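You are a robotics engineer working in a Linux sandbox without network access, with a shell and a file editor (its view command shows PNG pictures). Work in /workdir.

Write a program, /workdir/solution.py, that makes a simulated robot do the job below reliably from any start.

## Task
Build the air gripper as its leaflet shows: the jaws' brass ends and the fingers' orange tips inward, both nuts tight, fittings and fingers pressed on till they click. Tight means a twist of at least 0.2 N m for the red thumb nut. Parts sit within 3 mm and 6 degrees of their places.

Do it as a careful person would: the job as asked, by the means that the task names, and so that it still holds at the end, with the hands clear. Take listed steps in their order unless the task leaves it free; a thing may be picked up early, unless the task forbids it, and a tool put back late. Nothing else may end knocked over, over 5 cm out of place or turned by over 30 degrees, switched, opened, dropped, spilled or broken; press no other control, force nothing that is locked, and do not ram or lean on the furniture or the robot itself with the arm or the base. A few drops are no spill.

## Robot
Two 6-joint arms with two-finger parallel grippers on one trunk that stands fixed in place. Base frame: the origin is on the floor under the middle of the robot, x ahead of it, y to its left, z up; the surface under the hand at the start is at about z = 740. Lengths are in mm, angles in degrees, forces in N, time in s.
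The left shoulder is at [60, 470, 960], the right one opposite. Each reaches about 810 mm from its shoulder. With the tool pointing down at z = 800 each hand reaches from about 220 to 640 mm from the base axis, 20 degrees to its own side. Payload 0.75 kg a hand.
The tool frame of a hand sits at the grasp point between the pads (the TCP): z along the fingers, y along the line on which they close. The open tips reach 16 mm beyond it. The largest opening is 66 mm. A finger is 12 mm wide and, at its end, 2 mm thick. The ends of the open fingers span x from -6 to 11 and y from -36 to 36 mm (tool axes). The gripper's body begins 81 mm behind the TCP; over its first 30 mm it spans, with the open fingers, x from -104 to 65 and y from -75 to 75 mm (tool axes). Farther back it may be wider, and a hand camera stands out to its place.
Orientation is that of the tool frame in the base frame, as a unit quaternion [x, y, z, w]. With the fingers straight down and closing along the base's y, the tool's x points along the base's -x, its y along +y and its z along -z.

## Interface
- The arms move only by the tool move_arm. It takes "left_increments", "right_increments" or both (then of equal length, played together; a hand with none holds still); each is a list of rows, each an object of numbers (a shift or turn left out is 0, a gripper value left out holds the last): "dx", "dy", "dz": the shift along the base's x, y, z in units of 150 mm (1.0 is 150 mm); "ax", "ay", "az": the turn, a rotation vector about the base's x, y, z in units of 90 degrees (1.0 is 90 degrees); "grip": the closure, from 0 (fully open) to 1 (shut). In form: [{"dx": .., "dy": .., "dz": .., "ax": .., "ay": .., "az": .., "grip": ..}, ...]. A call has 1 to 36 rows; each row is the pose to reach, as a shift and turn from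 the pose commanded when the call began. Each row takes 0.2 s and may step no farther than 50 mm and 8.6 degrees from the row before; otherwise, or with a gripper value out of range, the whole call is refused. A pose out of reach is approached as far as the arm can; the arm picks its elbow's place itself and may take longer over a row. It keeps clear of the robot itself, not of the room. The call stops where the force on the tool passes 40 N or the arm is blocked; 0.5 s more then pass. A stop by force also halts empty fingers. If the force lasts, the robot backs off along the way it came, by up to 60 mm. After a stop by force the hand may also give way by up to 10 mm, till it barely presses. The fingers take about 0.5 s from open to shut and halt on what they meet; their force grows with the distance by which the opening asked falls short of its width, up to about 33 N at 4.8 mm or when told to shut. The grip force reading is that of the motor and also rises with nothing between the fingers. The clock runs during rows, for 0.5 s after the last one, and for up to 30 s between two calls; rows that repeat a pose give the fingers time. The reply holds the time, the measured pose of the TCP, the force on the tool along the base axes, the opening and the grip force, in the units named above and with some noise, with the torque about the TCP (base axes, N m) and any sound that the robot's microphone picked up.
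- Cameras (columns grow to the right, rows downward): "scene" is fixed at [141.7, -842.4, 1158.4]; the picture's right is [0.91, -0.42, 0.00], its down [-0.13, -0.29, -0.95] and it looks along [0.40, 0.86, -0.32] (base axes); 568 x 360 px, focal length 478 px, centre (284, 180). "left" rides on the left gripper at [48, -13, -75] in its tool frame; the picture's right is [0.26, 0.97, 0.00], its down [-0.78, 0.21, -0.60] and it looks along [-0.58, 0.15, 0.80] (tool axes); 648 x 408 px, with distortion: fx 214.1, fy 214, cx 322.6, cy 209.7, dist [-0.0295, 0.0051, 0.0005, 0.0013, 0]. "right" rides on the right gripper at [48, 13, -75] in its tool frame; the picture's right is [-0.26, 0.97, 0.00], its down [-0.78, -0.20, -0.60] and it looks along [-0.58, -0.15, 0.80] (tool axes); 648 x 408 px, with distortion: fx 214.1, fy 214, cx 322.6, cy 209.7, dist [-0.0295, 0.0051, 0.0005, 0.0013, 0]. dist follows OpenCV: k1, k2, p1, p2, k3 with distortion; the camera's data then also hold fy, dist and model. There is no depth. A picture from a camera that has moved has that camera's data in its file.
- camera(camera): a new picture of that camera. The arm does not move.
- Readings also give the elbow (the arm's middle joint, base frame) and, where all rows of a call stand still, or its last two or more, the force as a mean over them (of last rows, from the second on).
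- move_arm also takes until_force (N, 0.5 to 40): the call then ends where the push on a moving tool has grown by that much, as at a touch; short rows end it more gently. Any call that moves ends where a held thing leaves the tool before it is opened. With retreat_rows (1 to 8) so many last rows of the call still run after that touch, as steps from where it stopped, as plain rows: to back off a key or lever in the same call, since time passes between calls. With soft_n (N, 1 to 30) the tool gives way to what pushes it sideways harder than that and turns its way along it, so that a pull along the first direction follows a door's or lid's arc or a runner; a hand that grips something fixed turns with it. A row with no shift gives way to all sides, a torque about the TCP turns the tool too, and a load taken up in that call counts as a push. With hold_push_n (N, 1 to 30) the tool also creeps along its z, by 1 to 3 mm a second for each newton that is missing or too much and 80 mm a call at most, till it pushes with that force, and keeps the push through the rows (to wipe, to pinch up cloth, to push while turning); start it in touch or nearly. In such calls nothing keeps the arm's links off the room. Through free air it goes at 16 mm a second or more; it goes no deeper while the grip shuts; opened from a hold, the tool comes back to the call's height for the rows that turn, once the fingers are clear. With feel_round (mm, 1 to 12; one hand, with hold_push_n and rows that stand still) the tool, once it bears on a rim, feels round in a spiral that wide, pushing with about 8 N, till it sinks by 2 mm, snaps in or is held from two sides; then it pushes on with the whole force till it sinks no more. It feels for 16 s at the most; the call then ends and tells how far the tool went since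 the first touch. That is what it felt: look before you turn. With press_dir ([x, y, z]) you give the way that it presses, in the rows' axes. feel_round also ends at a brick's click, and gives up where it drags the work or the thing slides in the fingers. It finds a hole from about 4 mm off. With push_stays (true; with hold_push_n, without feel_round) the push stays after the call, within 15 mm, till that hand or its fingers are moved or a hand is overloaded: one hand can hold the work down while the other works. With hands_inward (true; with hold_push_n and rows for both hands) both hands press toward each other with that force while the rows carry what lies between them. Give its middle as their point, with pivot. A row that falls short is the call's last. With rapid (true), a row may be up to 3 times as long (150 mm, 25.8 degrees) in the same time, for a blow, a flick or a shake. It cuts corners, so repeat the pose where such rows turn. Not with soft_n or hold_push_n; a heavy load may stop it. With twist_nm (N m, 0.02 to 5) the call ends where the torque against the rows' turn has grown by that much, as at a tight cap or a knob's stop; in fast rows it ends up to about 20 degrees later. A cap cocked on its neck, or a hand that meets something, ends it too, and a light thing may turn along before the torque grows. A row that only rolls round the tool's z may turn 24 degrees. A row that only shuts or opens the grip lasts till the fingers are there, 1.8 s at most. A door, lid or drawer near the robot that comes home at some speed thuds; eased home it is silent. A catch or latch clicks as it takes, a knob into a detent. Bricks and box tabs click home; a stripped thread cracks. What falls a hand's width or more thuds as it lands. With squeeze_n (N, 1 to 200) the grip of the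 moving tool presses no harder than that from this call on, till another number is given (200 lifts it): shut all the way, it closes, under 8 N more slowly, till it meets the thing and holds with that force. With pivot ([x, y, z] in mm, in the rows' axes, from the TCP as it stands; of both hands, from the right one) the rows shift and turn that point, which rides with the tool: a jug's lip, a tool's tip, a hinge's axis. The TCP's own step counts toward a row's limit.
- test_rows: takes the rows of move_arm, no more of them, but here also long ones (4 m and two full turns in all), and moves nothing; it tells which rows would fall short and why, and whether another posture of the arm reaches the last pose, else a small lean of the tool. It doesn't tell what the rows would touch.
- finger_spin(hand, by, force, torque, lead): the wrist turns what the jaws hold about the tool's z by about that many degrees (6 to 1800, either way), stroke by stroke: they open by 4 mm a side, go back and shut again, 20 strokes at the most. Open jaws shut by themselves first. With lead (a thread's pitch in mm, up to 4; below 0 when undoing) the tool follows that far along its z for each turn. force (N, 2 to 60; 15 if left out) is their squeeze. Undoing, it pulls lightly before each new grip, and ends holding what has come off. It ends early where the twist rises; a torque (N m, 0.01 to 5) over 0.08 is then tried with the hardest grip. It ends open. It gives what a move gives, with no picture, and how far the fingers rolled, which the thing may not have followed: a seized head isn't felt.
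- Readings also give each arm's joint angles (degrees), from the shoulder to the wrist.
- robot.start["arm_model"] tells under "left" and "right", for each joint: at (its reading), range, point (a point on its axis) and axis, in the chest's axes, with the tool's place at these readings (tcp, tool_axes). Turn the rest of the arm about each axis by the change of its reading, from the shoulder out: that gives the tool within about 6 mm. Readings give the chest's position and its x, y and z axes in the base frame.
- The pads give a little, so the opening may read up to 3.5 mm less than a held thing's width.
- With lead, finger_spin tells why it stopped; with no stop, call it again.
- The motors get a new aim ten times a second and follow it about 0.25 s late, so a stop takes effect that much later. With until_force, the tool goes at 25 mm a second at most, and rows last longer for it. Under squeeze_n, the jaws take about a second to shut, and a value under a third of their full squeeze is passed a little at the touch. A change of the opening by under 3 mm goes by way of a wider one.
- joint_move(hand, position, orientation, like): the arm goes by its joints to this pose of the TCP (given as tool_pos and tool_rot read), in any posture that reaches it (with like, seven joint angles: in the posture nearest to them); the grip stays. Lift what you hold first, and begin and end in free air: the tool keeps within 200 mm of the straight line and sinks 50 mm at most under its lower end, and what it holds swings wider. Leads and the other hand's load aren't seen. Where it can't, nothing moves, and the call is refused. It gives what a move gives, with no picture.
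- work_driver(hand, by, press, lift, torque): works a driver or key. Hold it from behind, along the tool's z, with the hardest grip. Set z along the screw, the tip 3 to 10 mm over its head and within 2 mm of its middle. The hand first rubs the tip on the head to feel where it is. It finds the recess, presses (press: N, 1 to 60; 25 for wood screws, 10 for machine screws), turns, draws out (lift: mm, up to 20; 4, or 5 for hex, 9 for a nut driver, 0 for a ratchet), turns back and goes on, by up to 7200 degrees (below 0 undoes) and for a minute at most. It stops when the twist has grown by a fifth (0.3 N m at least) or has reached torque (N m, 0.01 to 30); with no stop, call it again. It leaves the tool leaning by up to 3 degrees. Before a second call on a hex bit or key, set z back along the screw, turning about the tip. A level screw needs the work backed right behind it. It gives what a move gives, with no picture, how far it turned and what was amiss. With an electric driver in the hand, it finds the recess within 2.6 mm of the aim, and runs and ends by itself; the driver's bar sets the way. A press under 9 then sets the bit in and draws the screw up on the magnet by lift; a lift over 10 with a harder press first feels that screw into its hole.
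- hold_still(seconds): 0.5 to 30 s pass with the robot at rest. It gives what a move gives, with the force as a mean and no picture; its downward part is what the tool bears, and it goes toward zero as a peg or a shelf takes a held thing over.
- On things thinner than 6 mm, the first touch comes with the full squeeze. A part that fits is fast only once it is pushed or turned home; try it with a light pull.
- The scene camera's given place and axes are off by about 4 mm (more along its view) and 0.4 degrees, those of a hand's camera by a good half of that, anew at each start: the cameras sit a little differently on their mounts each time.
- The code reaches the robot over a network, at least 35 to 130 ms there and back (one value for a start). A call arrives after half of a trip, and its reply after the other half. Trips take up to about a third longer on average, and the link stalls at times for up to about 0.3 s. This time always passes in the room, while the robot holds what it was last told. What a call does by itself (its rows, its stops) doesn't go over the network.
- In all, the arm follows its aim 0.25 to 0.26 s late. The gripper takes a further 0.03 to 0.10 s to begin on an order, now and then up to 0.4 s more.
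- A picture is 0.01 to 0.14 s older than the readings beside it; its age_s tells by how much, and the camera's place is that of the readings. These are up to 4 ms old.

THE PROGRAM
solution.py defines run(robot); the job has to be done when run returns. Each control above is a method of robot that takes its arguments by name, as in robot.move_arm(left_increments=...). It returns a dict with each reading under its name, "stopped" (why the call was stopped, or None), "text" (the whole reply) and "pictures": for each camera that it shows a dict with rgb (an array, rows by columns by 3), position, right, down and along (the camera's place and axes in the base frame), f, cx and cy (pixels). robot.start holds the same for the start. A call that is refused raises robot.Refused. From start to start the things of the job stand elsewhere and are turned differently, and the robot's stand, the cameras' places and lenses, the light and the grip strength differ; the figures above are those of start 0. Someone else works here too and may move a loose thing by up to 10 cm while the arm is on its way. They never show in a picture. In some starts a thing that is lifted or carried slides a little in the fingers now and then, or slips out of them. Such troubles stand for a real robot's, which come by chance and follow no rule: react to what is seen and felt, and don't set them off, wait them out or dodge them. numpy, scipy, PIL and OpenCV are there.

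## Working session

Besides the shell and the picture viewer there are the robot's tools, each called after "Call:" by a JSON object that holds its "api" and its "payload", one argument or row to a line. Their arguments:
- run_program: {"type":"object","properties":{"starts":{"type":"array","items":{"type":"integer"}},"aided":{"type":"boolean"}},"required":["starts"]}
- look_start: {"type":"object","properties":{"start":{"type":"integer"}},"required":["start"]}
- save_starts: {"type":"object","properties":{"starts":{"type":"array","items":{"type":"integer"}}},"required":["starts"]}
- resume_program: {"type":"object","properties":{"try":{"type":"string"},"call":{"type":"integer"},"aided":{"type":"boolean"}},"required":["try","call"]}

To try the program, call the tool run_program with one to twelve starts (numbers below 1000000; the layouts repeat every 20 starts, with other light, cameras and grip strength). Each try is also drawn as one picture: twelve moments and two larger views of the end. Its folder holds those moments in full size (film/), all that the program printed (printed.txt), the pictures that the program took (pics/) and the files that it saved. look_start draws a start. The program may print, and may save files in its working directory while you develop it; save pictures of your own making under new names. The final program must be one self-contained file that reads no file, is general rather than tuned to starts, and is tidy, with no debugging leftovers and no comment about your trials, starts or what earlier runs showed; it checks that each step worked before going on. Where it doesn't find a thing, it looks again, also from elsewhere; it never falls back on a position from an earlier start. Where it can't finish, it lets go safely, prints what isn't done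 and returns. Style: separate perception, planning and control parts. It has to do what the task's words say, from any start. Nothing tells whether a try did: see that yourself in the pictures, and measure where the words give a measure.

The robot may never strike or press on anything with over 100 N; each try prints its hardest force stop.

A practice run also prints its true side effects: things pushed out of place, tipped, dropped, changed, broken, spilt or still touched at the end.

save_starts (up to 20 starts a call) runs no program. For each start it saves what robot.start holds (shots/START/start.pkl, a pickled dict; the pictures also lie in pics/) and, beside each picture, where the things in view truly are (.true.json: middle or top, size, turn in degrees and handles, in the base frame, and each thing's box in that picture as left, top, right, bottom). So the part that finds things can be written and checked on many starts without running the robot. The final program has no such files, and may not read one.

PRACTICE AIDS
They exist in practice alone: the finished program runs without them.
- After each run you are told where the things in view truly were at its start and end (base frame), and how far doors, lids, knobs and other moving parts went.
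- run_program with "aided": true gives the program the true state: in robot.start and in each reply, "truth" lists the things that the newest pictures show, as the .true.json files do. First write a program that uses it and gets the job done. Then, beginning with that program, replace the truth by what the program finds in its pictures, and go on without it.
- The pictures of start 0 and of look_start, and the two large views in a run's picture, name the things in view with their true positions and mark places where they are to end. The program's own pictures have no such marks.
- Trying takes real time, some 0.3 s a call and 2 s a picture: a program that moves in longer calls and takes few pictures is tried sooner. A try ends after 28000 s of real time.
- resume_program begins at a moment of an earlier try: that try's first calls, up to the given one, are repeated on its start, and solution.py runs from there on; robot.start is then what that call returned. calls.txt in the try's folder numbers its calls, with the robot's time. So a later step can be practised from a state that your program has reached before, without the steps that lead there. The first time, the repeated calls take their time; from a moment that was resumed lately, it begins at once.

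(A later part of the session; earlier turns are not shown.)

Call:
{"api": "run_program", "payload": {
  "starts": [480,482,484,485,486,490,491,492,493,495,498,499]
}}

```text
start 480: the program ran to its end; ended at 998 s after 586 calls; force stops 0; side effects: none; picture: runs/037_start480/film.png
truly, at the start (base frame, mm): gripper piston middle [534.0, 123.0, 773.0], turned 113.0 degrees; jaw guide middle [401.0, -202.0, 748.0], turned -78.0 degrees; blue cover plate middle [494.0, -328.0, 754.0], turned -81.0 degrees; sliding jaw middle [615.0, -205.0, 755.0], turned 96.0 degrees; yellow sensor middle [402.0, 127.0, 766.0], turned 113.0 degrees; sliding jaw middle [562.0, -351.0, 755.0], turned -63.0 degrees; yellow sensor middle [458.0, 150.0, 766.0], turned 113.0 degrees; gripper finger middle [637.0, -275.0, 766.0], turned -85.0 degrees; air fitting middle [424.0, 76.0, 761.0], turned 113.0 degrees; red thumb nut middle [445.0, 26.0, 769.0], turned 113.0 degrees; gripper finger middle [650.0, -369.0, 766.0], turned 85.0 degrees; air fitting middle [479.0, 100.0, 761.0], turned 113.0 degrees; red thumb nut middle [500.0, 49.0, 769.0], turned 113.0 degrees; kit board middle [479.0, 100.0, 752.0], turned -67.0 degrees; plate rest middle [494.0, -328.0, 746.0], turned -81.0 degrees; steel shaft middle [480.0, -531.0, 760.0], turned -90.0 degrees
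truly, at the end (base frame, mm): gripper piston middle [525.0, -121.0, 795.0], turned 60.0 degrees; jaw guide middle [524.0, -120.0, 806.0], turned -90.0 degrees; blue cover plate middle [525.0, -121.0, 816.0], turned -90.0 degrees; yellow sensor middle [525.0, -202.0, 788.0], turned 120.0 degrees; sliding jaw middle [525.0, -101.0, 817.0], turned 89.0 degrees; gripper finger middle [525.0, -139.0, 846.0], turned -90.0 degrees; air fitting middle [482.0, -95.0, 787.0], turned 92.0 degrees; red thumb nut middle [525.0, -174.0, 832.0], turned 61.0 degrees; gripper finger middle [525.0, -104.0, 846.0], turned 89.0 degrees; air fitting middle [482.0, -145.0, 787.0], turned 44.0 degrees; red thumb nut middle [525.0, -66.0, 832.0], turned 78.0 degrees; plate rest middle [494.0, -328.0, 746.0], turned -81.0 degrees; steel shaft middle [480.0, -531.0, 760.0], turned -90.0 degrees; steel shaft middle [480.0, -563.0, 760.0], turned -90.0 degrees; kit board middle [477.0, 101.0, 752.0], turned -67.0 degrees; steel shaft middle [480.0, -595.0, 760.0], turned -90.0 degrees
Trying again: the piston catches on its way in.
undone []

start 482: the program ran to its end; ended at 1031 s after 612 calls; force stops 0; side effects: none; picture: runs/037_start482/film.png
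truly, at the start (base frame, mm): gripper piston middle [487.0, 100.0, 773.0], turned 123.0 degrees; jaw guide middle [377.0, -335.0, 748.0], turned -122.0 degrees; blue cover plate middle [524.0, -309.0, 754.0], turned -86.0 degrees; sliding jaw middle [656.0, -170.0, 755.0], turned 105.0 degrees; yellow sensor middle [357.0, 80.0, 766.0], turned 123.0 degrees; sliding jaw middle [600.0, -383.0, 755.0], turned -123.0 degrees; yellow sensor middle [407.0, 113.0, 766.0], turned 123.0 degrees; gripper finger middle [602.0, -258.0, 766.0], turned -104.0 degrees; air fitting middle [387.0, 34.0, 761.0], turned 123.0 degrees; red thumb nut middle [417.0, -12.0, 769.0], turned 123.0 degrees; gripper finger middle [554.0, -412.0, 766.0], turned 99.0 degrees; air fitting middle [437.0, 67.0, 761.0], turned 123.0 degrees; red thumb nut middle [467.0, 21.0, 769.0], turned 123.0 degrees; kit board middle [437.0, 67.0, 752.0], turned -57.0 degrees; plate rest middle [524.0, -309.0, 746.0], turned -86.0 degrees
truly, at the end (base frame, mm): gripper piston middle [525.0, -120.0, 795.0], turned 79.0 degrees; jaw guide middle [525.0, -120.0, 806.0], turned -90.0 degrees; blue cover plate middle [525.0, -120.0, 816.0], turned -90.0 degrees; yellow sensor middle [525.0, -38.0, 788.0], turned 145.0 degrees; sliding jaw middle [525.0, -141.0, 817.0], turned -91.0 degrees; yellow sensor middle [525.0, -202.0, 788.0], turned 118.0 degrees; gripper finger middle [525.0, -138.0, 846.0], turned -91.0 degrees; air fitting middle [482.0, -95.0, 787.0], turned 74.0 degrees; red thumb nut middle [525.0, -174.0, 832.0], turned 78.0 degrees; gripper finger middle [525.0, -103.0, 846.0], turned 90.0 degrees; air fitting middle [482.0, -145.0, 787.0], turned 104.0 degrees; red thumb nut middle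 [525.0, -66.0, 832.0], turned 92.0 degrees; plate rest middle [524.0, -309.0, 746.0], turned -86.0 degrees; steel shaft middle [480.0, -531.0, 760.0], turned -90.0 degrees; steel shaft middle [480.0, -563.0, 760.0], turned -90.0 degrees; kit board middle [438.0, 64.0, 752.0], turned -56.0 degrees
Trying again: the fitting doesn't click.
Trying again: the sensor catches on its way in.
Trying again: stopped in row 7 (left hand): the held thing left the tool; the commanded pose is now the measured one.
Starting over with the piston: the fingers don't hold the part.
undone []

start 484: the program ran to its end; ended at 935 s after 534 calls; force stops 0; side effects: none; picture: runs/037_start484/film.png
truly, at the start (base frame, mm): gripper piston middle [453.0, 67.0, 773.0], turned 128.0 degrees; jaw guide middle [348.0, -252.0, 748.0], turned -66.0 degrees; blue cover plate middle [543.0, -308.0, 754.0], turned -99.0 degrees; sliding jaw middle [613.0, -234.0, 755.0], turned 91.0 degrees; yellow sensor middle [324.0, 36.0, 766.0], turned 128.0 degrees; sliding jaw middle [619.0, -288.0, 755.0], turned -112.0 degrees; yellow sensor middle [372.0, 73.0, 766.0], turned 128.0 degrees; gripper finger middle [666.0, -157.0, 766.0], turned -105.0 degrees; air fitting middle [358.0, -7.0, 761.0], turned 128.0 degrees; red thumb nut middle [392.0, -50.0, 769.0], turned 128.0 degrees; gripper finger middle [619.0, -392.0, 766.0], turned 117.0 degrees; air fitting middle [406.0, 30.0, 761.0], turned 128.0 degrees; red thumb nut middle [439.0, -13.0, 769.0], turned 128.0 degrees; kit board middle [406.0, 30.0, 752.0], turned -52.0 degrees; plate rest middle [543.0, -308.0, 746.0], turned -99.0 degrees
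truly, at the end (base frame, mm): gripper piston middle [525.0, -121.0, 795.0], turned 105.0 degrees; jaw guide middle [524.0, -120.0, 806.0], turned -90.0 degrees; blue cover plate middle [525.0, -120.0, 816.0], turned -90.0 degrees; yellow sensor middle [525.0, -202.0, 788.0], turned 135.0 degrees; yellow sensor middle [525.0, -38.0, 788.0], turned 166.0 degrees; gripper finger middle [524.0, -139.0, 846.0], turned -90.0 degrees; air fitting middle [482.0, -95.0, 787.0], turned 90.0 degrees; red thumb nut middle [525.0, -174.0, 832.0], turned 73.0 degrees; gripper finger middle [525.0, -104.0, 846.0], turned 89.0 degrees; air fitting middle [482.0, -145.0, 787.0], turned 91.0 degrees; red thumb nut middle [525.0, -66.0, 832.0], turned 84.0 degrees; plate rest middle [544.0, -308.0, 746.0], turned -99.0 degrees; steel shaft middle [480.0, -531.0, 760.0], turned -90.0 degrees; steel shaft middle [480.0, -563.0, 760.0], turned -90.0 degrees; steel shaft middle [480.0, -595.0, 760.0], turned -90.0 degrees; shaft cradle middle [480.0, -595.0, 749.0], turned -90.0 degrees
Trying again: the jaw catches on its way in.
Trying again: the jaw catches on its way in.
Trying again: the jaw catches on its way in.
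undone []

start 485: the program ran to its end; ended at 1026 s after 595 calls; force stops 0; side effects: none; picture: runs/037_start485/film.png
truly, at the start (base frame, mm): gripper piston middle [584.0, 118.0, 773.0], turned 70.0 degrees; jaw guide middle [349.0, -275.0, 748.0], turned -110.0 degrees; blue cover plate middle [462.0, -316.0, 754.0], turned -90.0 degrees; sliding jaw middle [586.0, -297.0, 755.0], turned 96.0 degrees; yellow sensor middle [491.0, 211.0, 766.0], turned 70.0 degrees; sliding jaw middle [608.0, -372.0, 755.0], turned -122.0 degrees; yellow sensor middle [547.0, 190.0, 766.0], turned 70.0 degrees; gripper finger middle [649.0, -207.0, 766.0], turned -97.0 degrees; air fitting middle [472.0, 160.0, 761.0], turned 70.0 degrees; red thumb nut middle [453.0, 108.0, 769.0], turned 70.0 degrees; gripper finger middle [674.0, -288.0, 766.0], turned 74.0 degrees; air fitting middle [528.0, 139.0, 761.0], turned 70.0 degrees; red thumb nut middle [509.0, 87.0, 769.0], turned 70.0 degrees; plate rest middle [462.0, -316.0, 746.0], turned -90.0 degrees; kit board middle [528.0, 139.0, 752.0], turned -110.0 degrees
truly, at the end (base frame, mm): jaw guide middle [525.0, -120.0, 806.0], turned -90.0 degrees; blue cover plate middle [525.0, -120.0, 816.0], turned -90.0 degrees; sliding jaw middle [525.0, -101.0, 817.0], turned 90.0 degrees; yellow sensor middle [525.0, -38.0, 788.0], turned 75.0 degrees; yellow sensor middle [525.0, -202.0, 788.0], turned 60.0 degrees; gripper finger middle [525.0, -138.0, 846.0], turned -90.0 degrees; air fitting middle [482.0, -145.0, 787.0], turned -1.0 degrees; red thumb nut middle [525.0, -174.0, 832.0], turned -19.0 degrees; gripper finger middle [525.0, -104.0, 846.0], turned 90.0 degrees; air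 fitting middle [482.0, -95.0, 787.0], turned 1.0 degrees; red thumb nut middle [525.0, -66.0, 832.0], turned -8.0 degrees; plate rest middle [461.0, -317.0, 746.0], turned -90.0 degrees; steel shaft middle [480.0, -531.0, 760.0], turned -90.0 degrees; steel shaft middle [480.0, -563.0, 760.0], turned -90.0 degrees; steel shaft middle [480.0, -595.0, 760.0], turned -90.0 degrees; shaft cradle middle [480.0, -595.0, 749.0], turned -90.0 degrees
undone []

start 486: the program ran to its end; ended at 1060 s after 626 calls; force stops 0; side effects: none; picture: runs/037_start486/film.png
truly, at the start (base frame, mm): gripper piston middle [478.0, 134.0, 773.0], turned 118.0 degrees; jaw guide middle [445.0, -294.0, 748.0], turned -80.0 degrees; blue cover plate middle [547.0, -340.0, 754.0], turned -114.0 degrees; sliding jaw middle [670.0, -209.0, 755.0], turned 111.0 degrees; yellow sensor middle [346.0, 127.0, 766.0], turned 118.0 degrees; sliding jaw middle [632.0, -264.0, 755.0], turned -100.0 degrees; yellow sensor middle [399.0, 155.0, 766.0], turned 118.0 degrees; gripper finger middle [678.0, -274.0, 766.0], turned -87.0 degrees; air fitting middle [372.0, 78.0, 761.0], turned 118.0 degrees; red thumb nut middle [397.0, 30.0, 769.0], turned 118.0 degrees; gripper finger middle [650.0, -361.0, 766.0], turned 92.0 degrees; air fitting middle [425.0, 106.0, 761.0], turned 118.0 degrees; red thumb nut middle [450.0, 58.0, 769.0], turned 118.0 degrees; kit board middle [425.0, 106.0, 752.0], turned -62.0 degrees; steel shaft middle [480.0, -659.0, 760.0], turned -90.0 degrees; steel shaft middle [480.0, -627.0, 760.0], turned -90.0 degrees
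truly, at the end (base frame, mm): gripper piston middle [525.0, -120.0, 795.0], turned 60.0 degrees; jaw guide middle [525.0, -120.0, 806.0], turned -90.0 degrees; blue cover plate middle [525.0, -120.0, 816.0], turned -90.0 degrees; yellow sensor middle [525.0, -38.0, 788.0], turned 149.0 degrees; sliding jaw middle [525.0, -100.0, 817.0], turned 89.0 degrees; yellow sensor middle [525.0, -202.0, 788.0], turned 121.0 degrees; gripper finger middle [525.0, -139.0, 846.0], turned -90.0 degrees; air fitting middle [482.0, -95.0, 787.0], turned 91.0 degrees; red thumb nut middle [525.0, -174.0, 832.0], turned 58.0 degrees; gripper finger middle [525.0, -103.0, 846.0], turned 89.0 degrees; air fitting middle [482.0, -145.0, 787.0], turned 62.0 degrees; red thumb nut middle [525.0, -66.0, 832.0], turned 58.0 degrees; plate rest middle [548.0, -339.0, 746.0], turned -114.0 degrees; steel shaft middle [480.0, -531.0, 760.0], turned -90.0 degrees; kit board middle [423.0, 110.0, 752.0], turned -62.0 degrees; steel shaft middle [480.0, -563.0, 760.0], turned -90.0 degrees
Trying again: the guide catches on its way in.
Trying again: the jaw catches on its way in.
Trying again: the jaw catches on its way in.
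Trying again: the jaw catches on its way in.
undone []

start 490: the program ran to its end; ended at 939 s after 560 calls; force stops 0; side effects: none; picture: runs/037_start490/film.png
truly, at the start (base frame, mm): gripper piston middle [475.0, 65.0, 773.0], turned 89.0 degrees; jaw guide middle [402.0, -219.0, 748.0], turned -78.0 degrees; blue cover plate middle [524.0, -325.0, 754.0], turned -114.0 degrees; sliding jaw middle [609.0, -255.0, 755.0], turned 103.0 degrees; yellow sensor middle [356.0, 121.0, 766.0], turned 89.0 degrees; sliding jaw middle [604.0, -340.0, 755.0], turned -84.0 degrees; yellow sensor middle [416.0, 121.0, 766.0], turned 89.0 degrees; gripper finger middle [695.0, -224.0, 766.0], turned -91.0 degrees; air fitting middle [355.0, 66.0, 761.0], turned 89.0 degrees; red thumb nut middle [355.0, 11.0, 769.0], turned 89.0 degrees; gripper finger middle [656.0, -322.0, 766.0], turned 122.0 degrees; air fitting middle [415.0, 66.0, 761.0], turned 89.0 degrees; red thumb nut middle [415.0, 11.0, 769.0], turned 89.0 degrees; kit board middle [415.0, 66.0, 752.0], turned -91.0 degrees; plate rest middle [524.0, -325.0, 746.0], turned -114.0 degrees; steel shaft middle [480.0, -531.0, 760.0], turned -90.0 degrees
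truly, at the end (base frame, mm): gripper piston middle [525.0, -120.0, 795.0], turned 45.0 degrees; jaw guide middle [524.0, -120.0, 806.0], turned -90.0 degrees; blue cover plate middle [524.0, -120.0, 816.0], turned -90.0 degrees; yellow sensor middle [525.0, -38.0, 788.0], turned 121.0 degrees; sliding jaw middle [524.0, -141.0, 817.0], turned -91.0 degrees; yellow sensor middle [525.0, -202.0, 788.0], turned 90.0 degrees; gripper finger middle [524.0, -104.0, 846.0], turned 89.0 degrees; air fitting middle [482.0, -95.0, 787.0], turned 61.0 degrees; red thumb nut middle [525.0, -174.0, 832.0], turned 34.0 degrees; gripper finger middle [524.0, -139.0, 846.0], turned -91.0 degrees; air fitting middle [482.0, -145.0, 787.0], turned 62.0 degrees; red thumb nut middle [525.0, -66.0, 832.0], turned 55.0 degrees; plate rest middle [524.0, -325.0, 746.0], turned -114.0 degrees; steel shaft middle [480.0, -531.0, 760.0], turned -90.0 degrees; steel shaft middle [480.0, -563.0, 760.0], turned -90.0 degrees; kit board middle [415.0, 67.0, 752.0], turned -90.0 degrees
Trying again: the sensor catches on its way in.
undone []

start 491: the program ran to its end; ended at 1087 s after 648 calls; force stops 0; side effects: none; picture: runs/037_start491/film.png
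truly, at the start (base frame, mm): gripper piston middle [562.0, 173.0, 773.0], turned 120.0 degrees; jaw guide middle [329.0, -251.0, 748.0], turned -78.0 degrees; blue cover plate middle [449.0, -331.0, 754.0], turned -106.0 degrees; sliding jaw middle [637.0, -227.0, 755.0], turned 100.0 degrees; yellow sensor middle [431.0, 162.0, 766.0], turned 120.0 degrees; sliding jaw middle [536.0, -356.0, 755.0], turned -58.0 degrees; yellow sensor middle [483.0, 191.0, 766.0], turned 120.0 degrees; gripper finger middle [619.0, -301.0, 766.0], turned -80.0 degrees; air fitting middle [458.0, 114.0, 761.0], turned 120.0 degrees; red thumb nut middle [485.0, 66.0, 769.0], turned 120.0 degrees; gripper finger middle [552.0, -272.0, 766.0], turned 71.0 degrees; air fitting middle [510.0, 143.0, 761.0], turned 120.0 degrees; red thumb nut middle [537.0, 95.0, 769.0], turned 120.0 degrees; kit board middle [510.0, 143.0, 752.0], turned -60.0 degrees; plate rest middle [449.0, -331.0, 746.0], turned -106.0 degrees
truly, at the end (base frame, mm): jaw guide middle [524.0, -120.0, 806.0], turned -90.0 degrees; blue cover plate middle [525.0, -120.0, 816.0], turned -91.0 degrees; yellow sensor middle [525.0, -202.0, 788.0], turned 122.0 degrees; gripper finger middle [524.0, -138.0, 846.0], turned -91.0 degrees; air fitting middle [482.0, -95.0, 787.0], turned 60.0 degrees; red thumb nut middle [525.0, -174.0, 832.0], turned 43.0 degrees; gripper finger middle [524.0, -103.0, 846.0], turned 90.0 degrees; air fitting middle [482.0, -145.0, 787.0], turned 46.0 degrees; red thumb nut middle [525.0, -66.0, 832.0], turned 57.0 degrees; plate rest middle [449.0, -331.0, 746.0], turned -106.0 degrees; steel shaft middle [480.0, -531.0, 760.0], turned -90.0 degrees; steel shaft middle [480.0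, -563.0, 760.0], turned -90.0 degrees; kit board middle [510.0, 145.0, 752.0], turned -61.0 degrees; steel shaft middle [480.0, -595.0, 760.0], turned -90.0 degrees; shaft cradle middle [480.0, -595.0, 749.0], turned -90.0 degrees; steel shaft middle [480.0, -627.0, 760.0], turned -90.0 degrees
undone []

start 492: the program ran to its end; ended at 978 s after 559 calls; force stops 0; side effects: none; picture: runs/037_start492/film.png
truly, at the start (base frame, mm): gripper piston middle [588.0, 63.0, 773.0], turned 82.0 degrees; jaw guide middle [366.0, -236.0, 748.0], turned -71.0 degrees; blue cover plate middle [507.0, -358.0, 754.0], turned -91.0 degrees; sliding jaw middle [569.0, -300.0, 755.0], turned 101.0 degrees; yellow sensor middle [477.0, 134.0, 766.0], turned 82.0 degrees; sliding jaw middle [622.0, -353.0, 755.0], turned -61.0 degrees; yellow sensor middle [536.0, 126.0, 766.0], turned 82.0 degrees; gripper finger middle [639.0, -301.0, 766.0], turned -82.0 degrees; air fitting middle [469.0, 79.0, 761.0], turned 82.0 degrees; red thumb nut middle [462.0, 25.0, 769.0], turned 82.0 degrees; gripper finger middle [624.0, -409.0, 766.0], turned 94.0 degrees; air fitting middle [529.0, 71.0, 761.0], turned 82.0 degrees; red thumb nut middle [521.0, 17.0, 769.0], turned 82.0 degrees; kit board middle [529.0, 71.0, 752.0], turned -98.0 degrees; plate rest middle [507.0, -358.0, 746.0], turned -91.0 degrees
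truly, at the end (base frame, mm): jaw guide middle [524.0, -120.0, 806.0], turned -90.0 degrees; blue cover plate middle [525.0, -121.0, 816.0], turned -90.0 degrees; sliding jaw middle [525.0, -101.0, 817.0], turned 90.0 degrees; yellow sensor middle [525.0, -38.0, 788.0], turned 91.0 degrees; yellow sensor middle [525.0, -202.0, 788.0], turned 76.0 degrees; gripper finger middle [525.0, -139.0, 846.0], turned -90.0 degrees; air fitting middle [482.0, -95.0, 787.0], turned 60.0 degrees; red thumb nut middle [525.0, -174.0, 832.0], turned 26.0 degrees; gripper finger middle [525.0, -104.0, 846.0], turned 90.0 degrees; air fitting middle [482.0, -145.0, 787.0], turned 15.0 degrees; red thumb nut middle [525.0, -66.0, 832.0], turned 13.0 degrees; plate rest middle [507.0, -358.0, 746.0], turned -91.0 degrees; steel shaft middle [480.0, -531.0, 760.0], turned -90.0 degrees; steel shaft middle [480.0, -563.0, 760.0], turned -90.0 degrees; steel shaft middle [480.0, -595.0, 760.0], turned -90.0 degrees; shaft cradle middle [480.0, -595.0, 749.0], turned -90.0 degrees
undone []

start 493: the program ran to its end; ended at 895 s after 539 calls; force stops 0; side effects: none; picture: runs/037_start493/film.png
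truly, at the start (base frame, mm): gripper piston middle [491.0, 94.0, 773.0], turned 105.0 degrees; jaw guide middle [387.0, -245.0, 748.0], turned -103.0 degrees; blue cover plate middle [535.0, -352.0, 754.0], turned -92.0 degrees; sliding jaw middle [609.0, -263.0, 755.0], turned 86.0 degrees; yellow sensor middle [361.0, 117.0, 766.0], turned 105.0 degrees; sliding jaw middle [620.0, -367.0, 755.0], turned -99.0 degrees; yellow sensor middle [419.0, 133.0, 766.0], turned 105.0 degrees; gripper finger middle [630.0, -187.0, 766.0], turned -93.0 degrees; air fitting middle [375.0, 64.0, 761.0], turned 105.0 degrees; red thumb nut middle [389.0, 11.0, 769.0], turned 105.0 degrees; gripper finger middle [650.0, -257.0, 766.0], turned 117.0 degrees; air fitting middle [433.0, 79.0, 761.0], turned 105.0 degrees; red thumb nut middle [447.0, 26.0, 769.0], turned 105.0 degrees; steel shaft middle [480.0, -659.0, 760.0], turned -90.0 degrees; steel shaft middle [480.0, -627.0, 760.0], turned -90.0 degrees; kit board middle [433.0, 79.0, 752.0], turned -75.0 degrees
truly, at the end (base frame, mm): gripper piston middle [525.0, -120.0, 795.0], turned 57.0 degrees; jaw guide middle [524.0, -120.0, 806.0], turned -90.0 degrees; blue cover plate middle [525.0, -120.0, 816.0], turned -90.0 degrees; sliding jaw middle [525.0, -101.0, 817.0], turned 90.0 degrees; yellow sensor middle [525.0, -38.0, 788.0], turned 135.0 degrees; sliding jaw middle [525.0, -141.0, 817.0], turned -91.0 degrees; yellow sensor middle [525.0, -202.0, 788.0], turned 105.0 degrees; gripper finger middle [525.0, -104.0, 846.0], turned 90.0 degrees; air fitting middle [482.0, -95.0, 787.0], turned 75.0 degrees; red thumb nut middle [525.0, -174.0, 832.0], turned 44.0 degrees; gripper finger middle [525.0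, -138.0, 846.0], turned -91.0 degrees; air fitting middle [482.0, -145.0, 787.0], turned 75.0 degrees; red thumb nut middle [525.0, -66.0, 832.0], turned 72.0 degrees; plate rest middle [535.0, -352.0, 746.0], turned -92.0 degrees; steel shaft middle [480.0, -531.0, 760.0], turned -90.0 degrees; steel shaft middle [480.0, -563.0, 760.0], turned -90.0 degrees
undone []

start 495: the program ran to its end; ended at 922 s after 564 calls; force stops 0; side effects: none; picture: runs/037_start495/film.png
truly, at the start (base frame, mm): gripper piston middle [485.0, 120.0, 773.0], turned 92.0 degrees; jaw guide middle [424.0, -345.0, 748.0], turned -84.0 degrees; blue cover plate middle [526.0, -351.0, 754.0], turned -93.0 degrees; sliding jaw middle [609.0, -257.0, 755.0], turned 133.0 degrees; yellow sensor middle [363.0, 171.0, 766.0], turned 92.0 degrees; sliding jaw middle [634.0, -372.0, 755.0], turned -51.0 degrees; yellow sensor middle [423.0, 173.0, 766.0], turned 92.0 degrees; gripper finger middle [628.0, -175.0, 766.0], turned -91.0 degrees; air fitting middle [365.0, 116.0, 761.0], turned 92.0 degrees; red thumb nut middle [366.0, 61.0, 769.0], turned 92.0 degrees; gripper finger middle [586.0, -413.0, 766.0], turned 85.0 degrees; air fitting middle [425.0, 118.0, 761.0], turned 92.0 degrees; red thumb nut middle [426.0, 63.0, 769.0], turned 92.0 degrees; kit board middle [425.0, 118.0, 752.0], turned -88.0 degrees; plate rest middle [526.0, -351.0, 746.0], turned -93.0 degrees
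truly, at the end (base frame, mm): gripper piston middle [525.0, -120.0, 795.0], turned 45.0 degrees; jaw guide middle [525.0, -120.0, 806.0], turned -90.0 degrees; blue cover plate middle [525.0, -120.0, 816.0], turned -90.0 degrees; yellow sensor middle [525.0, -38.0, 788.0], turned 106.0 degrees; sliding jaw middle [525.0, -141.0, 817.0], turned -90.0 degrees; yellow sensor middle [525.0, -202.0, 788.0], turned 90.0 degrees; gripper finger middle [525.0, -138.0, 846.0], turned -90.0 degrees; air fitting middle [482.0, -95.0, 787.0], turned 61.0 degrees; red thumb nut middle [525.0, -174.0, 832.0], turned 33.0 degrees; gripper finger middle [525.0, -104.0, 846.0], turned 90.0 degrees; red thumb nut middle [525.0, -66.0, 832.0], turned 50.0 degrees; plate rest middle [525.0, -351.0, 746.0], turned -93.0 degrees; steel shaft middle [480.0, -531.0, 760.0], turned -90.0 degrees; kit board middle [424.0, 117.0, 752.0], turned -88.0 degrees; steel shaft middle [480.0, -563.0, 760.0], turned -90.0 degrees; steel shaft middle [480.0, -595.0, 760.0], turned -90.0 degrees
undone []

start 498: the program ran to its end; ended at 899 s after 524 calls; force stops 0; side effects: none; picture: runs/037_start498/film.png
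truly, at the start (base frame, mm): gripper piston middle [491.0, 80.0, 773.0], turned 107.0 degrees; jaw guide middle [413.0, -309.0, 748.0], turned -119.0 degrees; blue cover plate middle [538.0, -348.0, 754.0], turned -77.0 degrees; sliding jaw middle [629.0, -281.0, 755.0], turned 96.0 degrees; yellow sensor middle [360.0, 98.0, 766.0], turned 107.0 degrees; sliding jaw middle [622.0, -359.0, 755.0], turned -66.0 degrees; yellow sensor middle [418.0, 115.0, 766.0], turned 107.0 degrees; gripper finger middle [637.0, -218.0, 766.0], turned -119.0 degrees; air fitting middle [376.0, 45.0, 761.0], turned 107.0 degrees; red thumb nut middle [392.0, -7.0, 769.0], turned 107.0 degrees; gripper finger middle [693.0, -310.0, 766.0], turned 73.0 degrees; air fitting middle [434.0, 63.0, 761.0], turned 107.0 degrees; red thumb nut middle [449.0, 10.0, 769.0], turned 107.0 degrees; kit board middle [434.0, 63.0, 752.0], turned -73.0 degrees
truly, at the end (base frame, mm): gripper piston middle [525.0, -120.0, 795.0], turned 59.0 degrees; jaw guide middle [525.0, -119.0, 806.0], turned -90.0 degrees; blue cover plate middle [524.0, -120.0, 816.0], turned 90.0 degrees; sliding jaw middle [525.0, -141.0, 817.0], turned -90.0 degrees; yellow sensor middle [525.0, -202.0, 788.0], turned 105.0 degrees; gripper finger middle [525.0, -104.0, 846.0], turned 89.0 degrees; air fitting middle [482.0, -95.0, 787.0], turned 75.0 degrees; red thumb nut middle [525.0, -174.0, 832.0], turned 57.0 degrees; gripper finger middle [525.0, -138.0, 846.0], turned -90.0 degrees; air fitting middle [482.0, -145.0, 787.0], turned 74.0 degrees; red thumb nut middle [525.0, -66.0, 832.0], turned 80.0 degrees; plate rest middle [537.0, -348.0, 746.0], turned -77.0 degrees; steel shaft middle [480.0,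 -531.0, 760.0], turned -90.0 degrees; steel shaft middle [480.0, -563.0, 760.0], turned -90.0 degrees; kit board middle [433.0, 61.0, 752.0], turned -73.0 degrees; steel shaft middle [480.0, -595.0, 760.0], turned -90.0 degrees
undone []

start 499: the program ran to its end; ended at 886 s after 499 calls; force stops 0; side effects: none; picture: runs/037_start499/film.png
truly, at the start (base frame, mm): gripper piston middle [488.0, 95.0, 773.0], turned 67.0 degrees; jaw guide middle [317.0, -199.0, 748.0], turned -48.0 degrees; blue cover plate middle [492.0, -370.0, 754.0], turned -88.0 degrees; sliding jaw middle [531.0, -243.0, 755.0], turned 80.0 degrees; yellow sensor middle [399.0, 193.0, 766.0], turned 67.0 degrees; sliding jaw middle [748.0, -267.0, 755.0], turned -102.0 degrees; yellow sensor middle [454.0, 169.0, 766.0], turned 67.0 degrees; gripper finger middle [570.0, -280.0, 766.0], turned -81.0 degrees; air fitting middle [377.0, 143.0, 761.0], turned 67.0 degrees; red thumb nut middle [356.0, 92.0, 769.0], turned 67.0 degrees; gripper finger middle [579.0, -376.0, 766.0], turned 105.0 degrees; air fitting middle [433.0, 119.0, 761.0], turned 67.0 degrees; red thumb nut middle [411.0, 68.0, 769.0], turned 67.0 degrees; kit board middle [433.0, 119.0, 752.0], turned -113.0 degrees; plate rest middle [492.0, -370.0, 746.0], turned -88.0 degrees; steel shaft middle [480.0, -531.0, 760.0], turned -90.0 degrees
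truly, at the end (base frame, mm): jaw guide middle [524.0, -120.0, 806.0], turned 90.0 degrees; blue cover plate middle [525.0, -120.0, 816.0], turned -90.0 degrees; sliding jaw middle [525.0, -99.0, 817.0], turned 90.0 degrees; yellow sensor middle [525.0, -38.0, 788.0], turned -166.0 degrees; sliding jaw middle [524.0, -141.0, 817.0], turned -90.0 degrees; yellow sensor middle [525.0, -202.0, 788.0], turned 60.0 degrees; gripper finger middle [570.0, -280.0, 766.0], turned -81.0 degrees; air fitting middle [482.0, -145.0, 787.0], turned -1.0 degrees; red thumb nut middle [525.0, -174.0, 832.0], turned 0.0 degrees; gripper finger middle [579.0, -376.0, 766.0], turned 105.0 degrees; air fitting middle [482.0, -95.0, 787.0], turned 0.0 degrees; red thumb nut middle [658.0, -11.0, 751.0], turned 126.0 degrees; plate rest middle [492.0, -370.0, 746.0], turned -88.0 degrees; steel shaft middle [480.0, -531.0, 760.0], turned -90.0 degrees; kit board middle [433.0, 120.0, 752.0], turned -113.0 degrees; steel shaft middle [480.0, -563.0, 760.0], turned -90.0 degrees
Trying again: stopped in row 7 (right hand): the held thing left the tool; the commanded pose is now the measured one.
Starting over with the guide: the fingers don't hold the part.
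Starting over with the jaw: the jaw isn't where it was.
NOT FINISHED no nut was found within reach
undone ['nut', 'finger', 'finger']
```

```bash
cd /workdir && n=$(grep -n "TIGHT" runs/037_start499/notes.txt | head -1 | cut -d: -f1); tail -n +$n runs/037_start499/notes.txt | cut -c1-200 | head -90
```

```text
[414 712s] TIGHT 4 0.02 
[415 712s]    look right jaw 0.40; cover 0.42
[415 712s] rise nut 0.54 [ 0.3  0.2  0.4 -0.3 -0.3  0. ]
[415 712s] PLAN nut right lean 20  yaw -128 seat 23
[417 716s]    look right sensor 0.49; fitting MISS
[417 716s]    sight nut 0.55 
[418 718s] lined up [-1.1  1.9 -0.2 -0.1 -0.   0. ]
[419 719s] at take, off [-0.4 -1.1 -1.2 -0.4  0.2  0.1]
[420 720s] closed 24.3 26.5 [ 0.2 -1.2 -0.1 -0.3  0.2 -0.3]
[422 722s]    look right nut MISS; sensor 0.48
[422 722s]    sight nut(held) 0.59 
[422 722s] in hand [ 1.  -0.   0.1  0.2  0.3 -0. ]
[424 725s]    look right nut MISS; jaw 0.45
[424 725s]    sight nut(held) 0.57 
[424 725s] in hand [ 0.9 -0.1  0.2  0.3  0.2 -0.1]
[425 727s] lined up [ 1.4 -0.   0.7  0.1 -0.  -0.4]
[426 727s]    look right nut MISS; jaw 0.41
[426 727s]    sight nut(held) 0.59 
[426 727s] in hand [ 0.9 -0.1  0.2  0.3  0.2 -0.1]
[427 728s] lined up [ 1.9  0.6  2.4  0.5 -0.5 -0.1]
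[428 729s] lined up [ 0.7  1.1  1.3  0.2 -0.5  0.1]
[429 730s] sunk to -3.4 [-3.6 -1.1 -4.1 -0.4  0.8 -0.1] [2.2 1.3 3.4]
[433 734s]    look right jaw 0.40; cover 0.37
[433 734s] rise nut 0.01 [ 0.2 -0.   6.2  0.   0.1 -0. ]
[435 736s]    look right jaw 0.41; cover 0.37
[435 736s] rise nut 0.01 [-0.1  0.1 -1.8 -0.  -0.1  0. ]
[436 738s] SEATED nut 0.0
[439 743s]    look right jaw 0.51; cover 0.59
[440 745s] lined up [-0.2  1.5 -1.   0.2 -0.2 -0.3]
[440 745s] back [ -0.2   1.5 -17.    0.2  -0.2  -0.3]
[442 750s] SETBACK in tighten the fingers don't hold the part
[447 759s]    look right jaw 0.44; cover 0.57
[448 760s] lined up [-2.   1.  -0.6  0.2  0.  -0.2]
[448 760s] back [ -2.    1.  -16.6   0.2   0.   -0.2]
[450 766s] SETBACK in tighten the fingers don't hold the part
[455 774s]    look right jaw 0.45; cover 0.56
[456 776s] lined up [-1.3  1.4 -0.6  0.1  0.1 -0.3]
[456 776s] back [ -1.3   1.4 -16.6   0.1   0.1  -0.3]
[458 781s] SETBACK in tighten the fingers don't hold the part
[463 790s]    look right jaw 0.45; cover 0.57
[464 791s] lined up [-1.6  1.3 -2.  -0.   0.1  0. ]
[464 791s] back [ -1.6   1.3 -18.   -0.    0.1   0. ]
[466 797s] SETBACK in tighten the fingers don't hold the part
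[470 803s] LOST nut [528.  -66.4 826. ]
[472 805s]    look right fitting 0.55; jaw 0.44
[472 805s] FOUND nut True 0.44 [669.3  -3.  746.6] -139 72
[472 805s] LOST nut [669.3  -3.  746.6]
[474 821s]    look right jaw 0.43; cover 0.44
[476 823s]    look right fitting 0.52; jaw 0.46
[476 823s] FOUND nut True 0.46 [669.8  -3.4 746.2] -140 71
[476 823s] LOST nut [669.8  -3.4 746.2]
[479 844s]    look left sensor MISS; fitting 0.53
[481 846s]    look left sensor MISS; fitting MISS
[483 849s]    look left sensor MISS; jaw MISS
[486 857s]    look right nut 0.52; fitting 0.55
[488 860s]    look right nut MISS; sensor MISS
[490 863s]    look right finger 0.48; nut 0.50
[492 867s]    look right nut 0.52; jaw 0.50
[494 872s]    look right finger 0.44; finger 0.40
[496 876s]    look right nut 0.53; finger 0.47
[498 880s]    look right fitting 0.45; nut MISS
[498 880s] NOT FINISHED Unfinished('no nut was found within reach')
[499 886s] END real 841 cpu 84
```

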